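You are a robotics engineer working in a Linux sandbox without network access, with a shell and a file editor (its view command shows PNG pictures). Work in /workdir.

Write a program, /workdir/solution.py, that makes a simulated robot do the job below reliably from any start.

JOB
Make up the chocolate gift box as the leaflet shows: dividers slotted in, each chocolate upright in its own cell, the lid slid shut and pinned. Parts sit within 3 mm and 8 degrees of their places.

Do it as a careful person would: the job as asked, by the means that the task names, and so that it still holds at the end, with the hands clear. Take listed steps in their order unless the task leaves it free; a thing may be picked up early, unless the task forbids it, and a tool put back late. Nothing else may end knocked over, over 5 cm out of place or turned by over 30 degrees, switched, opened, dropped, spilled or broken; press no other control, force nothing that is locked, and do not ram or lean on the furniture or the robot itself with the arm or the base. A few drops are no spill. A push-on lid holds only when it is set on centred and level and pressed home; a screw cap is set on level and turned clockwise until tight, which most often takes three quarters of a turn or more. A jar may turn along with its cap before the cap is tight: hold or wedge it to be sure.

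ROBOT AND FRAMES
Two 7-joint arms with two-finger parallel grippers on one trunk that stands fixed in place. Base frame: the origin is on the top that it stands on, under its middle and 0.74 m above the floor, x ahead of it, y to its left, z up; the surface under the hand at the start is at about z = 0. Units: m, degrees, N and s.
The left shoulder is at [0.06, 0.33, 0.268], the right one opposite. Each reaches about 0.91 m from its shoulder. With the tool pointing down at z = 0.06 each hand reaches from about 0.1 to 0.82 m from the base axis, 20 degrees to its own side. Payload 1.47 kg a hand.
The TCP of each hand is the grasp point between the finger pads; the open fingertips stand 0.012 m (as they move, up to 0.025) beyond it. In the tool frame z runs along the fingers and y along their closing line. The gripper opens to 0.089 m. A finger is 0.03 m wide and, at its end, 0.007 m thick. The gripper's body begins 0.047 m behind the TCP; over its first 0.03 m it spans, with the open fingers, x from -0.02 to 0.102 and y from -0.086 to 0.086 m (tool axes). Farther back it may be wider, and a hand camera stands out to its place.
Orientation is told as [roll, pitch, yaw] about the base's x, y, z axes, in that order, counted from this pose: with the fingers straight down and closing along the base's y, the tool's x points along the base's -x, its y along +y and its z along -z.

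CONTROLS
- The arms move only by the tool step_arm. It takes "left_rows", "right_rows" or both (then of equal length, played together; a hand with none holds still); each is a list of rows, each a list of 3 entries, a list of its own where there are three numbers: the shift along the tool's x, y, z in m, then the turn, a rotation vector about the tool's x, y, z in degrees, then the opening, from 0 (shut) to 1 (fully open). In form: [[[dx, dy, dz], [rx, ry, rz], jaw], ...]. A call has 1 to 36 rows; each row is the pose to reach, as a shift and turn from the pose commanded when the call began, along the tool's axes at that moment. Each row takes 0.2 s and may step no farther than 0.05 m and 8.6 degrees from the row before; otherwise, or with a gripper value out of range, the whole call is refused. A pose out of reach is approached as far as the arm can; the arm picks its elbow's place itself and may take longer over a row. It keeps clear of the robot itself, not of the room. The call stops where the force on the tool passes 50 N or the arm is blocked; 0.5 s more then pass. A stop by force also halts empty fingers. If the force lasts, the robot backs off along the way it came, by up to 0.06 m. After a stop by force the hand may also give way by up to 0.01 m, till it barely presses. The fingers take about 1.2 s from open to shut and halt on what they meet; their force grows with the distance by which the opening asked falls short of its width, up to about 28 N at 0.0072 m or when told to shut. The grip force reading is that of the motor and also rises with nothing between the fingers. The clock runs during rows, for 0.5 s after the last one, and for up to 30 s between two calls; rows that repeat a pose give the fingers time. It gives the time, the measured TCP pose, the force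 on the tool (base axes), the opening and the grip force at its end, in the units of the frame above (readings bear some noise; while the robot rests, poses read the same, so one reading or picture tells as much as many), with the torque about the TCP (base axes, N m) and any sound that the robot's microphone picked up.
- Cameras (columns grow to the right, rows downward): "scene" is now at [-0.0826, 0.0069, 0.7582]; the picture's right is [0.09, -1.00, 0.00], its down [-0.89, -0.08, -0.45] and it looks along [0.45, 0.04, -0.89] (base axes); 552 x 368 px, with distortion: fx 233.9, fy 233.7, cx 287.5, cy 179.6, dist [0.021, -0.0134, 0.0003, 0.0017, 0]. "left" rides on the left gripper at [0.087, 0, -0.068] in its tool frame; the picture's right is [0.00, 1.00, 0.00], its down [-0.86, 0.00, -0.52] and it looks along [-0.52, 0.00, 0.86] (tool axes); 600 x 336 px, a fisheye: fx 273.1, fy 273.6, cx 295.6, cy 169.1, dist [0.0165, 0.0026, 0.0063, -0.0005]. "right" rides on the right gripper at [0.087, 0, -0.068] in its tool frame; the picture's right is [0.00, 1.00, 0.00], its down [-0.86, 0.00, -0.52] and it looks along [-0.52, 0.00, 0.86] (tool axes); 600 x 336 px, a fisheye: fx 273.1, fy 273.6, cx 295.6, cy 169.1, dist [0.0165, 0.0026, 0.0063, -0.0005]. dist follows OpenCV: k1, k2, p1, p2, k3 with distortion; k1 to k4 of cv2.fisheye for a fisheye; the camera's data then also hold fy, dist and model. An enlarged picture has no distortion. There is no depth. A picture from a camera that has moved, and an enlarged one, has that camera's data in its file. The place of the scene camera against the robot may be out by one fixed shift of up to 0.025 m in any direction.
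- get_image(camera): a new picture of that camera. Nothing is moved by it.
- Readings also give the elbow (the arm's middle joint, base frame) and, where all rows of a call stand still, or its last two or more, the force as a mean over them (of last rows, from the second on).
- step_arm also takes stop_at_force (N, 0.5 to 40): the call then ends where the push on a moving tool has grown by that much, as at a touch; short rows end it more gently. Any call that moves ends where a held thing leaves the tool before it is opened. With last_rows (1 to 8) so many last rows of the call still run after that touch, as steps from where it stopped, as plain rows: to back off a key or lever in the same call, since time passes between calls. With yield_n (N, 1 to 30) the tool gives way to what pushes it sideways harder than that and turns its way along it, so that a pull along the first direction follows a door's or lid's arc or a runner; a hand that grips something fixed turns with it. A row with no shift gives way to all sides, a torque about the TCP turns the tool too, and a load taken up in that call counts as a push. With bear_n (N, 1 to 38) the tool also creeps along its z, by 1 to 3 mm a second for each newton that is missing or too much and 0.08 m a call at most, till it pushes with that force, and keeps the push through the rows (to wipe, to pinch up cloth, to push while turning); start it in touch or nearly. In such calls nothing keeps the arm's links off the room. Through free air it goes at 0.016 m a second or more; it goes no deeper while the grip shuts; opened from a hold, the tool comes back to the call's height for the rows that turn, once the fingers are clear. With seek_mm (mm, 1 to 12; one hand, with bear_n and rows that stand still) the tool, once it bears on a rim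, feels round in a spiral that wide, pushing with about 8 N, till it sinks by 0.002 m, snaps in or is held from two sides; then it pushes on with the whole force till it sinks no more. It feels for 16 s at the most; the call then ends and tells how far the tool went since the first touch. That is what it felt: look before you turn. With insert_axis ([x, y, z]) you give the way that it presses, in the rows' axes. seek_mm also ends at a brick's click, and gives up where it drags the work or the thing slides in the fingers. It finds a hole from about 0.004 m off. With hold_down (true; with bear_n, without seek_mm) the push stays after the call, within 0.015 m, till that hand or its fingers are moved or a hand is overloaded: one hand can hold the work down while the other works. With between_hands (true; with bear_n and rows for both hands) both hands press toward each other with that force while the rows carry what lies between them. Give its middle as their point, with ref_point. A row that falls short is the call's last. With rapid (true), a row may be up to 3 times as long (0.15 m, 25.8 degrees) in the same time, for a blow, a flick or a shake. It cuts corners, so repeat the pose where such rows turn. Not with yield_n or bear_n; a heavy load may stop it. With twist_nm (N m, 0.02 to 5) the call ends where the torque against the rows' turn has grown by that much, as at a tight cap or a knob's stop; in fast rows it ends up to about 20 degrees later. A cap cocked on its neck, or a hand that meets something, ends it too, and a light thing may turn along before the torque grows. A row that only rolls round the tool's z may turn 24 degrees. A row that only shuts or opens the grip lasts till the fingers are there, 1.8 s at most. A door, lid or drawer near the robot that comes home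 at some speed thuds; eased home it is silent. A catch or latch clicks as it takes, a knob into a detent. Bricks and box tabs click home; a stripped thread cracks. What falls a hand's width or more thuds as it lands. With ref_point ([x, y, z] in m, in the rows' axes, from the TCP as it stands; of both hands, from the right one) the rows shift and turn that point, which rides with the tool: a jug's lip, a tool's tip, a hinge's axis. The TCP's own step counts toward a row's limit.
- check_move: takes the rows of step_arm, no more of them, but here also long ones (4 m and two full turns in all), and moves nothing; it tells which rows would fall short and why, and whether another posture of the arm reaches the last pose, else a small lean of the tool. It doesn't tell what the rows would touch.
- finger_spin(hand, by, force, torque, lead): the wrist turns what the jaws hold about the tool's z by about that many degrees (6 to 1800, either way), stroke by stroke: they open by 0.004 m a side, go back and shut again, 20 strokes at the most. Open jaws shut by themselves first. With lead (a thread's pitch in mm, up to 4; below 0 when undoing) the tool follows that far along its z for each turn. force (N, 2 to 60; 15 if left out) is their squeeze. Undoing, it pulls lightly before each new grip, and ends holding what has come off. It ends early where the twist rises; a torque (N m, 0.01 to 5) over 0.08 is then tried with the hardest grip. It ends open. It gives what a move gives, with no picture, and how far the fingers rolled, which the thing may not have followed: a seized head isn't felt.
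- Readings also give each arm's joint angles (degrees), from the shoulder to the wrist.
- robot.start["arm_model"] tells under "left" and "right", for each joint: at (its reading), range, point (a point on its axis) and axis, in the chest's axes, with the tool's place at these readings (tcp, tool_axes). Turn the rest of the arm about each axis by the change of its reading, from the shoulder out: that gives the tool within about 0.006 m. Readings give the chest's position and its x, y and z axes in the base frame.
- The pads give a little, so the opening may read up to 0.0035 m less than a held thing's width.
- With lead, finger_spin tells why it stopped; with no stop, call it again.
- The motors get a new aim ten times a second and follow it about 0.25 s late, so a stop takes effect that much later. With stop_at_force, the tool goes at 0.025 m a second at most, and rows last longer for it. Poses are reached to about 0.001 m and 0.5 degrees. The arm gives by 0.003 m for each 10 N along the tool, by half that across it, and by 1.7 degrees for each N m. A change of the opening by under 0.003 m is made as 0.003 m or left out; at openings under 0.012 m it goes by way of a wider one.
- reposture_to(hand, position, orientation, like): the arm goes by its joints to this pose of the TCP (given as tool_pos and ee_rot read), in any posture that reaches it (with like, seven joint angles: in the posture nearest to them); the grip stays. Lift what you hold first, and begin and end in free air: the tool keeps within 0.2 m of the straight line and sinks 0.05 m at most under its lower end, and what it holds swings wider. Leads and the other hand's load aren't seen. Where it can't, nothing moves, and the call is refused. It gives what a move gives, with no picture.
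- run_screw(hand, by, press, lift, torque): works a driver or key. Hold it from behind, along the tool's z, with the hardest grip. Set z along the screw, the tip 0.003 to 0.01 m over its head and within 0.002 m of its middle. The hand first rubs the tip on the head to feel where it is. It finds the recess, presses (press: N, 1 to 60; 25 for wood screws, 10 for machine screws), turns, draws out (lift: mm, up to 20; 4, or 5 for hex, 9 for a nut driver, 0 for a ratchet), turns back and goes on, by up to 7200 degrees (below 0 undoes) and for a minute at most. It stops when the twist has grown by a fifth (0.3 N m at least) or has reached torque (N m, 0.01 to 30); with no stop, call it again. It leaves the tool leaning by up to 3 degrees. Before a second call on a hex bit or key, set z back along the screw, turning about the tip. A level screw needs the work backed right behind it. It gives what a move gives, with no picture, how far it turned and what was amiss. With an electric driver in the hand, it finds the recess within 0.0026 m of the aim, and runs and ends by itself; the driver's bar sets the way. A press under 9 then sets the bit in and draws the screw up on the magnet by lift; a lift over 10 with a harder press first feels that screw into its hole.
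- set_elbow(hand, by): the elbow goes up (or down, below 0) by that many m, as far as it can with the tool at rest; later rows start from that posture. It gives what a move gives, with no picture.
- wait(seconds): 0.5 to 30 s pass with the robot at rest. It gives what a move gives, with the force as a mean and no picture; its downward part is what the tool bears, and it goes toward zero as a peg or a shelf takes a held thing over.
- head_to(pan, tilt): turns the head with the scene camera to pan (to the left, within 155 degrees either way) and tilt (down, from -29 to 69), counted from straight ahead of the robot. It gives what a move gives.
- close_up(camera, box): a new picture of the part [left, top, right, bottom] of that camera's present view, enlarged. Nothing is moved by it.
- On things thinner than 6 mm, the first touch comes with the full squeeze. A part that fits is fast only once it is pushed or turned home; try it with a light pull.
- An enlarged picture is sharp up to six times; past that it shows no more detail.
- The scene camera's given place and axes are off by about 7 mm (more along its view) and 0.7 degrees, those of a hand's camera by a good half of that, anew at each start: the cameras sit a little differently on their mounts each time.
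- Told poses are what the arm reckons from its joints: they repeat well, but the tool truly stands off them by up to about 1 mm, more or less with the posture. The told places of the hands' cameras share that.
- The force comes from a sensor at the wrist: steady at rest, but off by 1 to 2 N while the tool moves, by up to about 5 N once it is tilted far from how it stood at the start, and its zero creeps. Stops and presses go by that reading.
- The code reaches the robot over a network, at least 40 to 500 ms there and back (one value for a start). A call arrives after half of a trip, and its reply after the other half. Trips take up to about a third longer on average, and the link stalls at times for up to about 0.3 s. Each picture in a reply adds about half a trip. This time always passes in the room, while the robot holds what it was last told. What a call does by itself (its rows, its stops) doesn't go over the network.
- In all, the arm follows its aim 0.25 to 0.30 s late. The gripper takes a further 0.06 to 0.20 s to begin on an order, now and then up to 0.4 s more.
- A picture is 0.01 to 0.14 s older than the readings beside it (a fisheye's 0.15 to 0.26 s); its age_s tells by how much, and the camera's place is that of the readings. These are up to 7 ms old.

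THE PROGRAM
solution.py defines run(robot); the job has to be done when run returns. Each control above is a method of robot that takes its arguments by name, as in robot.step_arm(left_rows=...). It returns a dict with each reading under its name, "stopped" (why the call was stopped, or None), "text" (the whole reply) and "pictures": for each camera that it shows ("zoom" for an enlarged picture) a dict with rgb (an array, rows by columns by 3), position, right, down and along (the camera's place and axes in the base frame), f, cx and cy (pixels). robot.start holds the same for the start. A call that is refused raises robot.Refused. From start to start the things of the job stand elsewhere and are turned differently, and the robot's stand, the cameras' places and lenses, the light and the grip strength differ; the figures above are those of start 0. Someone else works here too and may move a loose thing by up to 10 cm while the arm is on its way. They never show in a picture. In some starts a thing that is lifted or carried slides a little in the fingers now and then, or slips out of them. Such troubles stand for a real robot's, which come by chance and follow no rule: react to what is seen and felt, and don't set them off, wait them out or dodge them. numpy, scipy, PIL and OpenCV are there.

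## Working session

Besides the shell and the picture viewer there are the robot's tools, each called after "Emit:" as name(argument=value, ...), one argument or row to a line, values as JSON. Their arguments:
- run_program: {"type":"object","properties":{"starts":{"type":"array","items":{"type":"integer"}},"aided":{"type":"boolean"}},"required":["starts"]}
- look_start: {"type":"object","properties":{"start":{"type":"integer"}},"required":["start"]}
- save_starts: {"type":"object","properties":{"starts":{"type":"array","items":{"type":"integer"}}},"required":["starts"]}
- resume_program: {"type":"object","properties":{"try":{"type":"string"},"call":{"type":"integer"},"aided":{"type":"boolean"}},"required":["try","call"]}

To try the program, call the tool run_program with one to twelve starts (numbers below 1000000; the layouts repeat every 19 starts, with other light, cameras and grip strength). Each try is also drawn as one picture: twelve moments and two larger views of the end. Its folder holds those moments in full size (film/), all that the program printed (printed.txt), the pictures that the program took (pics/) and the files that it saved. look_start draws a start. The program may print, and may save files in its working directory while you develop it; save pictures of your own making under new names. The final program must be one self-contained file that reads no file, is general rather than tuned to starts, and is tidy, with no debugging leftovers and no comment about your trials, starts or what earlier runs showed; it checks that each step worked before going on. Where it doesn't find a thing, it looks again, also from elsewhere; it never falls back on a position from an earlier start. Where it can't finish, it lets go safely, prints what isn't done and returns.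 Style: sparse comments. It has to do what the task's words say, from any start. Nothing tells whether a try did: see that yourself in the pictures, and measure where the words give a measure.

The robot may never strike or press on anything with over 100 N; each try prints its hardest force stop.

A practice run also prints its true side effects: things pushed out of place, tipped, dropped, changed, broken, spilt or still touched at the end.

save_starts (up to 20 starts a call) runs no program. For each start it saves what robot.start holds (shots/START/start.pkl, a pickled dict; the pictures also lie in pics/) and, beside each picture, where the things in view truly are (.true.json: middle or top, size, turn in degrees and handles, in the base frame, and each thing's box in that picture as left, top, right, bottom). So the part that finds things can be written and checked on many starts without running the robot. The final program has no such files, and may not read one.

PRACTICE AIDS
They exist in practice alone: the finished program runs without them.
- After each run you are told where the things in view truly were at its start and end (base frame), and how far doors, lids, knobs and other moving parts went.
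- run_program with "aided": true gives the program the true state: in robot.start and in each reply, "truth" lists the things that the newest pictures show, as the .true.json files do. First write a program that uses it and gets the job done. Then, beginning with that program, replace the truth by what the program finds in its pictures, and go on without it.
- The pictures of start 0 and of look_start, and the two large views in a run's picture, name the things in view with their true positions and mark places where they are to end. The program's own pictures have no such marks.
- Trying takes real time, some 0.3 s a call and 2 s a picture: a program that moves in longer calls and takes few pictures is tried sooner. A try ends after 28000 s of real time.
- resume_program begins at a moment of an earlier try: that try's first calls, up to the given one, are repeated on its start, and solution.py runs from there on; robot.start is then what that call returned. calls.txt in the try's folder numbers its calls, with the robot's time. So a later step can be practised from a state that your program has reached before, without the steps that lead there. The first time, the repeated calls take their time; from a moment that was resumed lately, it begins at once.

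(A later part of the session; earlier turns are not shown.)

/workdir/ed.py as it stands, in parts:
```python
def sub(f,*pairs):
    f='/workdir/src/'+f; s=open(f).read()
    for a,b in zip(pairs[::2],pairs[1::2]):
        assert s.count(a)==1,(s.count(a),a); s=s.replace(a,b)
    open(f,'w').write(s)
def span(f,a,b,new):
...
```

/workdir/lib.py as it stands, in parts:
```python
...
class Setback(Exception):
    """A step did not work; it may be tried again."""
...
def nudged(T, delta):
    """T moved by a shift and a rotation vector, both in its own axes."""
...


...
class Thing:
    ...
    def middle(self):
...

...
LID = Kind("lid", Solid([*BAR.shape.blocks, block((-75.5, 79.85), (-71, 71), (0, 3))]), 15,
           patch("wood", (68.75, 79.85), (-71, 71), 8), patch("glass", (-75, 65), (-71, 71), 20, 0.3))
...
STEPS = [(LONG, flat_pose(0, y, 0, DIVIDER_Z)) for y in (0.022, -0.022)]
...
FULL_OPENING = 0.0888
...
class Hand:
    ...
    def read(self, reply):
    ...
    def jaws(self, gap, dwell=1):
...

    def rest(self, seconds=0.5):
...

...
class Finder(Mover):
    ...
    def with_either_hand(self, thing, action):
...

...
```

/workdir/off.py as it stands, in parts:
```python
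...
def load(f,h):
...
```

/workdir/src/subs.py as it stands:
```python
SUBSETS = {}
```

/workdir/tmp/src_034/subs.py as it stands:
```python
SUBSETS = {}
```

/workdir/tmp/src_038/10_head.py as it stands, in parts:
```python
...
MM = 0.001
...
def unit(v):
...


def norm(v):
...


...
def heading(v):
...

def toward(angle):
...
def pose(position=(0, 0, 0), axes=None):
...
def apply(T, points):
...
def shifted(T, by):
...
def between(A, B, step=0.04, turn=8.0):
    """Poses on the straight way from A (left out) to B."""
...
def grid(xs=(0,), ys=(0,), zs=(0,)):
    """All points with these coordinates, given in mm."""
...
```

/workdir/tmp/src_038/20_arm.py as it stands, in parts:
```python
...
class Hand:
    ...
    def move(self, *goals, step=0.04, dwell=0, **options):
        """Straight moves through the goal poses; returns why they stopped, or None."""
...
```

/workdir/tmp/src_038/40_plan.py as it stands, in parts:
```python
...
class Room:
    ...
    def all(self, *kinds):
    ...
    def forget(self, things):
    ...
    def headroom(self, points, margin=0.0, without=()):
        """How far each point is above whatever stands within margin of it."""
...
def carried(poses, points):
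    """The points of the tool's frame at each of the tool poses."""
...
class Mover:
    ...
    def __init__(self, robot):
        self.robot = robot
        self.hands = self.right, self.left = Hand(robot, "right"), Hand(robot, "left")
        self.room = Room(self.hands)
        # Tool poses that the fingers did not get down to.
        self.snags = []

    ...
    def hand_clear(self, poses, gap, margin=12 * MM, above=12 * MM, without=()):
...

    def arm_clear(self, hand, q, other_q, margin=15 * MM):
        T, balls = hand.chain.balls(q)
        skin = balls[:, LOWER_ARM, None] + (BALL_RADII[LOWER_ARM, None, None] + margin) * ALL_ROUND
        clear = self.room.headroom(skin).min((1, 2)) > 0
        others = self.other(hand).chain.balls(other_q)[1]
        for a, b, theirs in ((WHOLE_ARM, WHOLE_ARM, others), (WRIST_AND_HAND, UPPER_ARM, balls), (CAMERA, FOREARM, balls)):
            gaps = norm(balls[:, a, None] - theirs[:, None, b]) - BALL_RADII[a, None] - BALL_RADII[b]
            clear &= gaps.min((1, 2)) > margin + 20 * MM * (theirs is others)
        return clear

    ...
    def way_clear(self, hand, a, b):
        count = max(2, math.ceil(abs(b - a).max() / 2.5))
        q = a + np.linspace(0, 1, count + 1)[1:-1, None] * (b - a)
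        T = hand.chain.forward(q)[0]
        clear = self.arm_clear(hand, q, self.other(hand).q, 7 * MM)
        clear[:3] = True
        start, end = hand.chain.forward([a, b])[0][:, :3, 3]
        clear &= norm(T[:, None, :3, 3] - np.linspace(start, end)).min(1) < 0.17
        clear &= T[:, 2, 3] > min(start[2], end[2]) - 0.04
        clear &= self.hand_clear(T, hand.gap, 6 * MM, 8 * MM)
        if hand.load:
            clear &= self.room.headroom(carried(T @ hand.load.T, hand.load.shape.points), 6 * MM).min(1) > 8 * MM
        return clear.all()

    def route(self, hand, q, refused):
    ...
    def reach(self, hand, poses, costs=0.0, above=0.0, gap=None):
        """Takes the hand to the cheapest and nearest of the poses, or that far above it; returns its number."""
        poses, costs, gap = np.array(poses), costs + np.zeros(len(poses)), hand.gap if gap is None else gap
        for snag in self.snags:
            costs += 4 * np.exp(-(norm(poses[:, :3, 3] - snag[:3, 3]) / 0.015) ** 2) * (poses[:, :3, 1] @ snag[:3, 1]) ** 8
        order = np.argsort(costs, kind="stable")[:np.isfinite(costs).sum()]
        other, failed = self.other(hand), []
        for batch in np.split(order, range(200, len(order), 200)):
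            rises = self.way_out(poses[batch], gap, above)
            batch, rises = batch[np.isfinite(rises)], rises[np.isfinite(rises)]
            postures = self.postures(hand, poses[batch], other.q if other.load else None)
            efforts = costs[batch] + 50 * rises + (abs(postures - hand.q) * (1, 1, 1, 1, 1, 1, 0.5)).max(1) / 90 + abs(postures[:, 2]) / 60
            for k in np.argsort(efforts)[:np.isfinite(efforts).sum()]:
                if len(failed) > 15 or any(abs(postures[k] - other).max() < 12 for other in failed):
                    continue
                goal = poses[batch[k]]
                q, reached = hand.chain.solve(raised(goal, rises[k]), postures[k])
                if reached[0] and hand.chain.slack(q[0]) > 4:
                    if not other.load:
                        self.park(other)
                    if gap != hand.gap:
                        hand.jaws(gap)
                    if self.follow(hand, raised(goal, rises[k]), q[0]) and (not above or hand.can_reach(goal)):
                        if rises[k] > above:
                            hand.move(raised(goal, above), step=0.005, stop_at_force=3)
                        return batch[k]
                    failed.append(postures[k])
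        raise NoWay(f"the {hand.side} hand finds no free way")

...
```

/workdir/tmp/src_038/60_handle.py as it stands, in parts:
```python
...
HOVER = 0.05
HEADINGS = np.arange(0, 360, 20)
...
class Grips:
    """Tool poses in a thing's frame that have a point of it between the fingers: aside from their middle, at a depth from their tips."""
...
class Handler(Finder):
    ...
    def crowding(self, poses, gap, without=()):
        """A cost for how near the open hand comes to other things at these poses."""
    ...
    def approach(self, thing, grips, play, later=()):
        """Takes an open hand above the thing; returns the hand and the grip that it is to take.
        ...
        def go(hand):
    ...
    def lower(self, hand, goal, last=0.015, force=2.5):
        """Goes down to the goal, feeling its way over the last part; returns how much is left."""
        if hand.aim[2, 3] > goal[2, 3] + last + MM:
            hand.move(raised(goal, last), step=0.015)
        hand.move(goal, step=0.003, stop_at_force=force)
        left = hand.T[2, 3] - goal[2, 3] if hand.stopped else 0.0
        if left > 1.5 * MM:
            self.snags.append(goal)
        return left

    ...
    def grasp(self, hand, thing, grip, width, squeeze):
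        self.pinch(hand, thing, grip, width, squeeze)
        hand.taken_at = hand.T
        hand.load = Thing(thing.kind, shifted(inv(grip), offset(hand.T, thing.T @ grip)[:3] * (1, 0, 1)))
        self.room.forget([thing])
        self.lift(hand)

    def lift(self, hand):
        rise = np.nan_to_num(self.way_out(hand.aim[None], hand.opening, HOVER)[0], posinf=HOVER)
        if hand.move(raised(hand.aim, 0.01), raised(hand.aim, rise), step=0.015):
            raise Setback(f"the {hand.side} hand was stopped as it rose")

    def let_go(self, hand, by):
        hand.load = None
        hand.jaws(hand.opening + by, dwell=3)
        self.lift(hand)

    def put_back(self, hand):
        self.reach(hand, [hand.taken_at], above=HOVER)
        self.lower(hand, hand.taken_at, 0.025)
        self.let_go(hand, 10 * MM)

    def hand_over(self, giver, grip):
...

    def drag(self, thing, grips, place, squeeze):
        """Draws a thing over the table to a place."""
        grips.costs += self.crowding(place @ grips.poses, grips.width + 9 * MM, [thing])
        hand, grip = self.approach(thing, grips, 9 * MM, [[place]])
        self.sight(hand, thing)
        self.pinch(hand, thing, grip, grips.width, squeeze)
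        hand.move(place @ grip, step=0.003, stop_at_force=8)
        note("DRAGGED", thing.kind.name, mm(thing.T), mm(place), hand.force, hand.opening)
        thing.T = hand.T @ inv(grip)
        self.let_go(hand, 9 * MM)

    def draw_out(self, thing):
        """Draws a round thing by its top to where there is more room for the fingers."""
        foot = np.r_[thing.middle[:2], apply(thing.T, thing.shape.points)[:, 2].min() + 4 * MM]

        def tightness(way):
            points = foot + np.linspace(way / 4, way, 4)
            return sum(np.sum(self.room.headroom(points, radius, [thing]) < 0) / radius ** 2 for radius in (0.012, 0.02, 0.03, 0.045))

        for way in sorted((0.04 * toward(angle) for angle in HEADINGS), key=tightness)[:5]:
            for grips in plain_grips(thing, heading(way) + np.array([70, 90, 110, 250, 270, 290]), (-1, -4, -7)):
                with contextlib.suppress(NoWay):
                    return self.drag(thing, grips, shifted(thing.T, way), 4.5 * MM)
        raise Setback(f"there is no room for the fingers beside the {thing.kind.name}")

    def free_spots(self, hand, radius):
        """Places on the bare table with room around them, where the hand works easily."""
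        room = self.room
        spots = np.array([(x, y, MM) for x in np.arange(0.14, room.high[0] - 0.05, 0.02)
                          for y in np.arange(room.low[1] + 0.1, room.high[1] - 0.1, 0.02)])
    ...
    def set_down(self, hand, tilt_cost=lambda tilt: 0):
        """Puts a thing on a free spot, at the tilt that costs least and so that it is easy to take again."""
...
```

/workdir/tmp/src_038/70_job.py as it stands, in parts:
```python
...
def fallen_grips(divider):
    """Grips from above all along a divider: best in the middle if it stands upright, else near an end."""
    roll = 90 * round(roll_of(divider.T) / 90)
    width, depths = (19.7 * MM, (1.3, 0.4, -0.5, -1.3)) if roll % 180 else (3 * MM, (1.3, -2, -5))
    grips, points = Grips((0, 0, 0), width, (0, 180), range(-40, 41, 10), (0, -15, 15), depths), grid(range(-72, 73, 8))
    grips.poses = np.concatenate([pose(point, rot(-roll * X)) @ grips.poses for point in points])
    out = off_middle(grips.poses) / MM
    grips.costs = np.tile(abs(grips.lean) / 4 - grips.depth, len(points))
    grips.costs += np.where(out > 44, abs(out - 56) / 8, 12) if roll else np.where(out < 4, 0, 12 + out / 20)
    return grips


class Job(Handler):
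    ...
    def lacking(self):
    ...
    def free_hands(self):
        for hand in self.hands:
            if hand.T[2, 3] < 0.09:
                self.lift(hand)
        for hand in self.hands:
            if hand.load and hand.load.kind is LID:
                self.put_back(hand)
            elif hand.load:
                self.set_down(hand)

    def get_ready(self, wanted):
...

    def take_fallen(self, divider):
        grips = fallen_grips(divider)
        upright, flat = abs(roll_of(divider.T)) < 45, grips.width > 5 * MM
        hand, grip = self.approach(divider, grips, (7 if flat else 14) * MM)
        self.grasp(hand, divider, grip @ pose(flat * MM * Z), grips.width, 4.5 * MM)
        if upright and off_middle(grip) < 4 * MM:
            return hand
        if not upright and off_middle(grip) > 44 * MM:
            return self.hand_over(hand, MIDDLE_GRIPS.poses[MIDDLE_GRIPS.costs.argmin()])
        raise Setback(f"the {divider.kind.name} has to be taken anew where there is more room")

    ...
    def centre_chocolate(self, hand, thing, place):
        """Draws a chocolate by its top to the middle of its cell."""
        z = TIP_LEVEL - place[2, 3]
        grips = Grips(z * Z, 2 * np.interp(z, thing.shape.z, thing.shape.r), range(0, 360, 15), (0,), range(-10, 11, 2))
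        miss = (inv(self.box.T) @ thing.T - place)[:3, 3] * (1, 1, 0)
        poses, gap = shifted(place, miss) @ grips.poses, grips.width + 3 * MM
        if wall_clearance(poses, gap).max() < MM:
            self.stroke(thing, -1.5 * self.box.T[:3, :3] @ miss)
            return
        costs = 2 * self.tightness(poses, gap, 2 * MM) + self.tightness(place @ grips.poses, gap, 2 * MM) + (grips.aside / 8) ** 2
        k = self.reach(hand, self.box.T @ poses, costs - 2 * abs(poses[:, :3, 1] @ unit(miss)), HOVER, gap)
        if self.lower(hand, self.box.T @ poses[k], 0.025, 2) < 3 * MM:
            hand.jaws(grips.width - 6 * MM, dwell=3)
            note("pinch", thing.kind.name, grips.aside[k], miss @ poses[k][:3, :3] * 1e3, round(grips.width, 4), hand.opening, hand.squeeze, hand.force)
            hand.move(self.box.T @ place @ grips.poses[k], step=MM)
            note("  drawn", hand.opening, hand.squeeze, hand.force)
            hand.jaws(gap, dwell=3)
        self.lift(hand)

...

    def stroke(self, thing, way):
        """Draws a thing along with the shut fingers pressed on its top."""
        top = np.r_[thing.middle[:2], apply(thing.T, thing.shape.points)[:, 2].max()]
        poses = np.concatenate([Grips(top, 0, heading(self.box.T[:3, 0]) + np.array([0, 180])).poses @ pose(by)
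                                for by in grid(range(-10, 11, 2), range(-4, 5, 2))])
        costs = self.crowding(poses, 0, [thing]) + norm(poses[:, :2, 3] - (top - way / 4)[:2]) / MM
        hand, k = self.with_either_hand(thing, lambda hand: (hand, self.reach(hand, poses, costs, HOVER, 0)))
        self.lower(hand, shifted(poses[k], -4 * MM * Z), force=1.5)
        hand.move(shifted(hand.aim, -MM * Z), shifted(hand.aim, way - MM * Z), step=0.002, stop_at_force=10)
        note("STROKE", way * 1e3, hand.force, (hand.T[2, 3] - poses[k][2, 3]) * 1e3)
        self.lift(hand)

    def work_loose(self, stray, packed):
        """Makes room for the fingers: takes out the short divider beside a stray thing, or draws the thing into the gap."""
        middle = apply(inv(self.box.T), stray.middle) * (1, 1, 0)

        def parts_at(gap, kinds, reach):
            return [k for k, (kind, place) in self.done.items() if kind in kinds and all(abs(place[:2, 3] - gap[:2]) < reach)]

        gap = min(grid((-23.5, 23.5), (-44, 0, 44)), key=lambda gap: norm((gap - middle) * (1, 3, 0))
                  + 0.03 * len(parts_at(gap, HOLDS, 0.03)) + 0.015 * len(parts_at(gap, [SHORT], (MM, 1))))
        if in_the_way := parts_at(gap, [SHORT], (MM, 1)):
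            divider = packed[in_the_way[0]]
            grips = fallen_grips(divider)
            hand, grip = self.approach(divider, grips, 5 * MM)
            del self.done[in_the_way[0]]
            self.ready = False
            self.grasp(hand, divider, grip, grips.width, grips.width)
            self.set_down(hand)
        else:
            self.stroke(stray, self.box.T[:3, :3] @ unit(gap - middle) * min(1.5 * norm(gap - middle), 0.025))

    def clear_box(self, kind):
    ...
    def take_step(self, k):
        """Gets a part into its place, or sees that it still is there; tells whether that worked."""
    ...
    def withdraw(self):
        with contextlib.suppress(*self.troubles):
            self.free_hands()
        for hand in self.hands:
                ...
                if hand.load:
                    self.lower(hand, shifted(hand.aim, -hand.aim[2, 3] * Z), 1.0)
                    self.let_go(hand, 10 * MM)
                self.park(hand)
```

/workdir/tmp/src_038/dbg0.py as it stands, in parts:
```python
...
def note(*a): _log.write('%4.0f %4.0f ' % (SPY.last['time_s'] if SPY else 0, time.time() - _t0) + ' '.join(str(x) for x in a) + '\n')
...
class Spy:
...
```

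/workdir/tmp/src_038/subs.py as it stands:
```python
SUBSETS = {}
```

```bash
cd /workdir && cat > tmp/e.py <<'EOF'
import sys; sys.path.insert(0,'/workdir')
from ed import *
sub('40_plan.py',
'''        # Tool poses that the fingers did not get down to.
''','''        # Tool poses at which the fingers met something on their way down.
''',
'''    def arm_clear(self''','''    def free_to_go(self, hand, poses, margin):
        clear = self.hand_clear(poses, hand.gap, margin, 8 * MM)
        if hand.load:
            clear &= self.room.headroom(carried(poses @ hand.load.T, hand.load.shape.points), margin).min(1) > 8 * MM
        return clear

    def arm_clear(self''',
'''        clear &= self.hand_clear(T, hand.gap, 6 * MM, 8 * MM)
        if hand.load:
            clear &= self.room.headroom(carried(T @ hand.load.T, hand.load.shape.points), 6 * MM).min(1) > 8 * MM
        return clear.all()
''','''        return clear.all() and self.free_to_go(hand, T, 6 * MM).all()
''',
'''            costs += 4 * np.exp(-(norm(poses[:, :3, 3] - snag[:3, 3]) / 0.015) ** 2) * (poses[:, :3, 1] @ snag[:3, 1]) ** 8
''','''            apart = poses[:, :3, 3] - snag[:3, 3]
            costs += 8 * np.exp(-(norm(apart[:, :2]) / 0.015) ** 2) * (poses[:, :3, 1] @ snag[:3, 1]) ** 8 * (apart[:, 2] < -MM)
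''')
sub('60_handle.py',
'''            self.snags.append(goal)
''','''            self.snags.append(hand.T)
''',
'''        self.room.forget([thing])
        self.lift(hand)

''','''        self.room.forget([thing])
        self.lift(hand)
        # What lay against something tall is drawn away from it.
        ways = (far * toward(angle) for far in np.arange(0, 0.09, 0.01) for angle in HEADINGS)
        way = next((way for way in ways if self.free_to_go(hand, shifted(hand.aim, way)[None], 9 * MM)[0]), np.zeros(3))
        if way.any():
            note("DRAW CLEAR", way * 1e3)
            hand.move(shifted(hand.aim, way), step=0.005, stop_at_force=5)
            hand.taken_at = shifted(hand.taken_at, way)

''',
'''    def put_back(self, hand):
        self.reach(hand, [hand.taken_at], above=HOVER)
        self.lower(hand, hand.taken_at, 0.025)
        self.let_go(hand, 10 * MM)
''','''    def unload(self, hand):
        """Lowers the load straight down till it rests on something, and lets go."""
        self.lower(hand, shifted(hand.aim, -hand.aim[2, 3] * Z), 1.0)
        self.let_go(hand, 10 * MM)
''')
sub('70_job.py',
'''            if hand.load and hand.load.kind is LID:
                self.put_back(hand)
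            elif hand.load:
                self.set_down(hand)
''','''            with contextlib.suppress(NoWay):
                if hand.load and hand.load.kind is LID:
                    self.reach(hand, [hand.taken_at], above=HOVER)
                elif hand.load:
                    self.set_down(hand)
            if hand.load:
                self.unload(hand)
''',
'''                    self.lower(hand, shifted(hand.aim, -hand.aim[2, 3] * Z), 1.0)
                    self.let_go(hand, 10 * MM)
''','''                    self.unload(hand)
''',
'''    grips.costs += np.where(out > 44, abs(out - 56) / 8, 12) if roll else np.where(out < 4, 0, 12 + out / 20)
''','''    grips.costs += np.where(out > 44, abs(out - 56) / 8, 12) if roll else np.where(out < 4, 0, 12 + out / 20)
    grips.costs[out > divider.shape.half / MM + 7] = np.inf
''',
'''        hand, grip = self.approach(divider, grips, (7 if flat else 14) * MM)
''','''        play = (7 if flat else 14) * MM
        try:
            hand, grip = self.approach(divider, grips, play)
        except NoWay:
            self.draw_free(divider, grips, play)
            raise
''',
'''    def take_fallen(self, divider):
''','''    def draw_free(self, divider, grips, play):
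        """Draws a divider, best along its length, to where the fingers have room for one of the grips."""
        def cost(way):
            path = carried(np.array(between(divider.T, shifted(divider.T, way), 5 * MM)), grid(range(-70, 71, 5)))
            hindered = self.room.headroom(path + 4 * MM * Z, 5 * MM, [divider, *self.room.zones]) < 0
            costs = grips.costs + self.crowding(shifted(divider.T, way) @ grips.poses, grips.width + play, [divider])
            return min(costs.min(), 25) + 30 * (hindered.sum(1).max() > hindered[0].sum()) - 6 * abs(unit(way) @ divider.T[:3, 0])

        along = heading(divider.T[:3, 0])
        self.stroke(divider, 1.2 * min((0.03 * toward(along + turn) for turn in range(0, 360, 45)), key=cost), along)

    def take_fallen(self, divider):
''',
'''self.stroke(thing, -1.5 * self.box.T[:3, :3] @ miss)''','''self.stroke(thing, -1.5 * self.box.T[:3, :3] @ miss, heading(self.box.T[:3, 0]))''',
'''            self.stroke(stray, self.box.T[:3, :3] @ unit(gap - middle) * min(1.5 * norm(gap - middle), 0.025))
''','''            way = unit(gap - middle) * min(1.5 * norm(gap - middle), 0.025)
            self.stroke(stray, self.box.T[:3, :3] @ way, heading(self.box.T[:3, 0]))
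''')
span('70_job.py','    def stroke(self, thing, way):','    def work_loose(','')
sub('60_handle.py','''    def drag(self, thing''','''    def stroke(self, thing, way, yaw):
        """Draws a thing along with the shut fingers pressed on its top."""
        points = apply(thing.T, thing.shape.points)
        top = np.r_[thing.middle[:2], points[norm((points - thing.middle)[:, :2]) < 0.02, 2].max()]
        poses = np.concatenate([Grips(top, 0, (yaw, yaw + 180)).poses @ pose(by) for by in grid(range(-10, 11, 2), range(-8, 9, 2))])
        costs = self.crowding(poses, 0, [thing]) + norm(poses[:, :2, 3] - (top - way / 4)[:2]) / MM
        hand, k = self.with_either_hand(thing, lambda hand: (hand, self.reach(hand, poses, costs, HOVER, 0)))
        self.lower(hand, shifted(poses[k], -4 * MM * Z), force=1.5)
        hand.move(shifted(hand.aim, -MM * Z), shifted(hand.aim, way - MM * Z), step=0.002, stop_at_force=10)
        note("STROKE", way * 1e3, hand.force, (hand.T[2, 3] - poses[k][2, 3]) * 1e3)
        self.lift(hand)

    def drag(self, thing''')
EOF
python3 tmp/e.py; grep -n "def between" -A8 src/10_head.py; grep -n "def shifted" -A6 src/10_head.py; cat src/e9.py src/dbg0.py; sed -n 95,195p src/20_arm.py
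```

```text
106:def between(A, B, step=0.04, turn=8.0):
107-    """Poses on the straight way from A (left out) to B."""
108-    d = offset(A, B)
109-    n = max(1, math.ceil(norm(d[:3]) / step), math.ceil(norm(d[3:]) / turn))
110-    return [nudged(A, d * (k + 1) / n) for k in range(n)]
111-
112-
113-def tool_axes(yaw, lean=0.0):
114-    """Fingers down, the camera on the side opposite to heading yaw; a positive lean raises the camera."""
88:def shifted(T, by):
89-    return pose(by) @ T
90-
91-
92-def turned(T, vector, about):
93-    return pose(about) @ pose(axes=rot(vector)) @ pose(-np.asarray(about)) @ T
94-
import os, traceback
def print(*a): note('SETBACK', *[str(x).split(': ', 1)[-1] for x in a], traceback.format_exc() if not isinstance(sys.exc_info()[1], (Setback, SPY.Refused)) else '')
import sys
def run(robot):
    key = round(robot.start['left_tool_pos'][0], 4)
    job = Job(Spy(robot)); note(os.getcwd(), robot.start['left_tool_pos'])
    try:
        if key in SUBSETS:
            STEPS[:] = [STEPS[k] for k in SUBSETS[key]]; Job.look_twice = lambda s: None
            all(job.take_step(k) for k in range(len(STEPS)))
        else: job.work()
        job.withdraw()
    except Exception: note('CRASH', traceback.format_exc())
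    note('end', 'NOT DONE' if job.lacking() else 'done', len(job.done))
import time, pickle
np.set_printoptions(precision=2, suppress=True, linewidth=200)
_log = open('log.txt', 'w', buffering=1); _t0 = time.time(); SPY = None
def note(*a): _log.write('%4.0f %4.0f ' % (SPY.last['time_s'] if SPY else 0, time.time() - _t0) + ' '.join(str(x) for x in a) + '\n')
def mm(T): return offset(np.eye(4), T) * [1e3, 1e3, 1e3, 1, 1, 1]
class Spy:
    def __init__(s, robot):
        global SPY
        s.r = robot; s.start = robot.start; s.Refused = robot.Refused; s.truth = robot.start.get('truth'); s.last = robot.start; SPY = s; s.n = 0; s.seen = {}
    def __getattr__(s, n):
        def f(**k):
            try: r = getattr(s.r, n)(**k)
            except s.Refused as e:
                note('REFUSED', n, str(e)[:200], k.get('hand'), np.array(k.get('position', 0)), np.array(k.get('like', 0))); raise
            s.n += 1
            if 'time_s' in r: s.last = r
            if r.get('truth'): s.truth = r['truth']; s.seen.update({(t['name'], tuple(np.round(t['centre'], 2))): t for t in s.truth})
            if r.get('stopped'): note('  stop', n, s.n, r['stopped'].split(';')[0][:110].replace('the force on the tool changed by as much as was asked', 'touch'))
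            return r
        return f
_picture = Hand.picture; _count = itertools.count()
def picture(h, *a):
    v = _picture(h, *a); v.number = next(_count)
    rgb = np.uint8(np.clip(np.round(v.rgb), 0, 255))
    pickle.dump(dict(jpg=cv2.imencode('.png', rgb[:, :, ::-1], [cv2.IMWRITE_PNG_COMPRESSION, 1])[1], told=v.told, f=v.f, centre=v.centre, tool=h.T, opening=h.opening, side=h.side,
                     q=h.q, T=v.T, mount=h.mount, tint=h.table_tint, truth=SPY.truth, call=SPY.n, tag=' '.join(f.name for f in __import__('traceback').extract_stack()[-9:-1])), open('v%03d.pkl' % v.number, 'wb'))
    return v
Hand.picture = picture; TAG = ['']
_init = View.__init__
def init(v, hand, p): _init(v, hand, p); v.rgb = np.asarray(p['rgb'])
View.__init__ = init
def check(t):
    if not SPY.truth: return
    word = {'lid': 'lid', 'pin': 'pin', 'box': 'box'}.get(t.kind.name, t.kind.name + ('' if 'div' in t.kind.name else ' choc'))
    c = [u for u in SPY.truth if word in u['name'] and 'holder' not in u['name']]
    if c:
        u = min(c, key=lambda u: norm(np.array(u['centre']) - t.middle))
        note('   true-est', t.kind.name, (u['centre'] - t.middle) * 1e3, 'tilt', u['tilt'], round(t.tilt), 'dyaw %.1f' % wrap(u['yaw'] - heading(t.T[:3, 0]), 90) if t.kind not in SMALL else '')
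MISPLACE = lambda: 0
        camera = pose(axes=tool_axes(side + 180, angle_between(self.camera[:3, 2], Z) - slant)) @ self.camera
        camera[:3, 3] = target - distance * camera[:3, 2]
        return camera @ inv(self.camera)

    def slack(self, q):
        """Degrees to the nearest joint limit; the elbow may fold nearly all the way."""
        return np.minimum(q - self.low, (self.high - q) * (1, 1, 1, 4, 1, 1, 1)).min(-1)


class Hand:
    """One arm with its gripper and camera."""

    def __init__(self, robot, side):
        self.robot, self.side = robot, side
        self.chain = Chain(robot.start, side)
        # How far the camera and the joints truly stand from their told places.
        self.mount, self.offsets = np.eye(4), np.zeros(7)
        self.calibrated, self.table_tint = False, None
        # What the hand holds, in the tool's frame, and the tool's pose when it took it.
        self.load, self.taken_at = None, None
        self.read(robot.start)
        self.aim = self.T
        self.gap = self.opening
        self.trail = [self.q]

    def error(self, q):
        """What turns a told pose into the true one in this posture."""
        told, true = self.chain.forward([q, q + self.offsets])[0]
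        return true @ inv(told)

    def read(self, reply):
        def value(name):
            return np.array(reply[f"{self.side}_{name}"], float)

        self.q = value("joint angles")
        self.T = self.error(self.q) @ tool_pose(reply, self.side)
        self.force, self.moment = value("wrist_force"), value("moment")
        self.opening, self.squeeze = float(value("opening")), float(value("grasp_force"))
        self.stopped = reply["stopped"] or ("out of reach" if f"{self.side} hand out of reach" in reply["text"] else None)
        self.emptied = "left the tool" in (self.stopped or "")
        if self.load and (self.emptied or self.opening < self.gap + 0.7 * MM):
            name, self.load, self.aim = self.load.kind.name, None, self.T
            raise Setback(f"the {name} slipped out of the fingers")

    def rows(self, path):
        jaw = float(np.clip(self.gap / FULL_OPENING, 0, 1))
        return {f"{self.side}_rows": [[*offset(self.aim, T).reshape(2, 3).tolist(), jaw] for T in path]}

    def can_reach(self, goal):
        return "fall short" not in self.robot.check_move(**self.rows(between(self.aim, goal, 0.02)))["text"]

    def move(self, *goals, step=0.04, dwell=0, **options):
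        """Straight moves through the goal poses; returns why they stopped, or None."""
        path = [self.aim]
        for goal in goals:
            path += between(path[-1], goal, step)
        path = path[1:] + path[-1:] * dwell
        for first in range(0, len(path), 36):
            part = path[first:first + 36]
            self.read(self.robot.step_arm(**self.rows(part), **options))
            self.aim = self.T if self.stopped else part[-1]
            if self.stopped:
                break
        return self.move(*goals[-1:], step=step, dwell=dwell, **options) if self.emptied else self.stopped

    def jaws(self, gap, dwell=1):
        self.gap = gap
        self.move(dwell=dwell)

    def rest(self, seconds=0.5):
        self.read(self.robot.wait(seconds=seconds))

    def swing(self, goal, q, splits=3):
        """A move by the joints to the goal pose, in posture q; a long one that is refused is made in halves."""
        told = inv(self.error(q)) @ goal
        angles = Rotation.from_matrix(told[:3, :3] @ tool_axes(0).T).as_euler("xyz", degrees=True)
        try:
            self.read(self.robot.reposture_to(hand=self.side, position=told[:3, 3].tolist(),
                                              orientation=angles.tolist(), like=q.tolist()))
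        except self.robot.Refused:
            if not splits or abs(q - self.q).max() < 25:
                raise
            halfway = (self.q + q) / 2
            self.swing(self.chain.tool_at(halfway), halfway, splits - 1)
            self.swing(goal, q, splits - 1)
        self.aim = self.T if self.stopped else goal
        if self.stopped:
            raise Setback(f"the {self.side} arm was stopped on its way")

    def picture(self, direction=Z, spread=35.0):
        """An enlarged picture of all within spread degrees of a direction in the camera's axes."""
        lens = self.robot.start["pictures"][self.side]
        height, width = np.shape(lens["rgb"])[:2]
        middle = np.array([lens["cx"], lens["cy"]]) + lens["f"] * math.radians(angle_between(direction, Z)) * unit(direction[:2])
        half = np.array([max(50, lens["f"] * math.radians(spread)), 5])
        box = np.clip([middle - half, middle + half], 0, (width - 1, height - 1)).round().astype(int)
        return View(self, self.robot.close_up(camera=self.side, box=box.ravel().tolist())["pictures"]["zoom"])

    def picture_of(self, target, radius):
        direction = apply(inv(self.T @ self.chain.camera @ self.mount), target)
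        return self.picture(direction, math.degrees(math.atan2(radius, norm(direction))))
```

```bash
cd /workdir && cat > tmp/e.py <<'EOF'
import sys; sys.path.insert(0,'/workdir')
from ed import *
sub('60_handle.py',
'''        self.lower(hand, shifted(hand.aim, -hand.aim[2, 3] * Z), 1.0)
        self.let_go(hand, 10 * MM)
''','''        hand.move(shifted(hand.aim, -hand.aim[2, 3] * Z), step=0.002, stop_at_force=2.5)
        self.let_go(hand, 10 * MM)

    def put_back(self, hand):
        self.reach(hand, [hand.taken_at], above=HOVER)
        self.lower(hand, hand.taken_at, 0.025)
        self.let_go(hand, 10 * MM)
''',
'''        self.lower(hand, shifted(poses[k], -4 * MM * Z), force=1.5)
''','''        hand.move(shifted(poses[k], 0.011 * Z), step=0.015)
        hand.move(shifted(poses[k], -4 * MM * Z), step=0.003, stop_at_force=1.5)
''')
sub('70_job.py',
'''                    self.reach(hand, [hand.taken_at], above=HOVER)
''','''                    self.put_back(hand)
''','> hindered[0].sum())','> hindered[0].sum() + 2)')
EOF
python3 tmp/e.py
cat > src/e12.py <<'EOF'
import os, traceback, sys
def print(*a): note('SETBACK', *[str(x).split(': ', 1)[-1] for x in a], traceback.format_exc() if not isinstance(sys.exc_info()[1], (Setback, SPY.Refused)) else '')
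def drop(hand, goal, dist):
    path = between(hand.aim, goal, 0.035)
    k = int(dist / norm((path[1] - path[0])[:3, 3]))
    rows = hand.rows(path[:k + 3]); 
    for r in list(rows.values())[0][min(k, len(path) - 1):]: r[2] = 0.3
    hand.load = None; hand.gap = 0.3 * FULL_OPENING
    hand.read(hand.robot.step_arm(**rows)); hand.aim = hand.T; hand.jaws(0.03); hand.rest(1.5)
    raise Setback('DROPPED')
def run(robot):
    key = round(robot.start['left_tool_pos'][0], 4)
    rng = np.random.default_rng(int(key * 1e4))
    job = Job(Spy(robot))
    if key not in SUBSETS:
        STEPS[:] = STEPS[:4]; Job.look_twice = lambda s: None
        take = Job.take_divider
        def f(s, kind, places):
            hand = take(s, kind, places)
            if s.attempt or len(s.done) == 3: return hand
            hand.move(nudged(hand.aim, np.r_[rng.uniform(-.01, .01), rng.uniform(-.025, .025), rng.uniform(0, .015), rng.uniform(-10, 10), 0, rng.uniform(-4, 4)]))
            hand.load = None; hand.jaws(0.03); hand.rest(1.5)
            raise Setback('DROPPED')
        Job.take_divider = f
    else:
        STEPS[:] = [STEPS[k] for k in SUBSETS[key]]
        if len(STEPS) < 15: Job.look_twice = lambda s: None
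    try:
        all(job.take_step(k) for k in range(len(STEPS))); job.withdraw()
    except Exception: note('CRASH', traceback.format_exc())
    note('end', 'NOT DONE' if job.lacking() else 'done', len(job.done))
EOF
ls shots | sort -n | tr '\n' ' '; head -1 runs/038_start220/log.txt runs/038_start232/log.txt; ./lg.sh 038_start232 'STEP lid|LID|SETBACK|grasp lid' 120 | head
```

```text
0 1 2 3 4 5 6 7 8 9 10 11 12 13 14 15 16 17 18 19 22 41 1000 54321 ==> runs/038_start220/log.txt <==
   0    0 /workdir/runs/038_start220 [0.4311, 0.1674, 0.2919]

==> runs/038_start232/log.txt <==
   0    0 /workdir/runs/038_start232 [0.3905, 0.035, 0.3362]
401 SLIDE 1.999999999999974
407 SLIDE 1.999999999999974
1570 STEP lid [0. 0.] 
1583 LID [ 227.59 -303.77 -0.2 -0.09 -0.31 -89.41] 0.88
1589 SETBACK the lid is not where it should be. 
1589 STEP lid [0. 0.] 
1673 LID [ 169.58 -283.81 -0.04 0.16 -0.21 -85.43] 0.84
1685 grasp lid 0.0111 0.0115 28.4 [0. 0.7 0.4]
1687 SETBACK the right hand finds no free way. 
1687 STEP lid [0. 0.] 
```

```bash
cd /workdir && echo 'SUBSETS = {0.3905: [13, 14], 0.4311: [0, 1, 2, 3]}' > src/subs.py && ./build.sh src/dbg0.py src/subs.py src/e12.py
```

```text
2400 solution.py
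```

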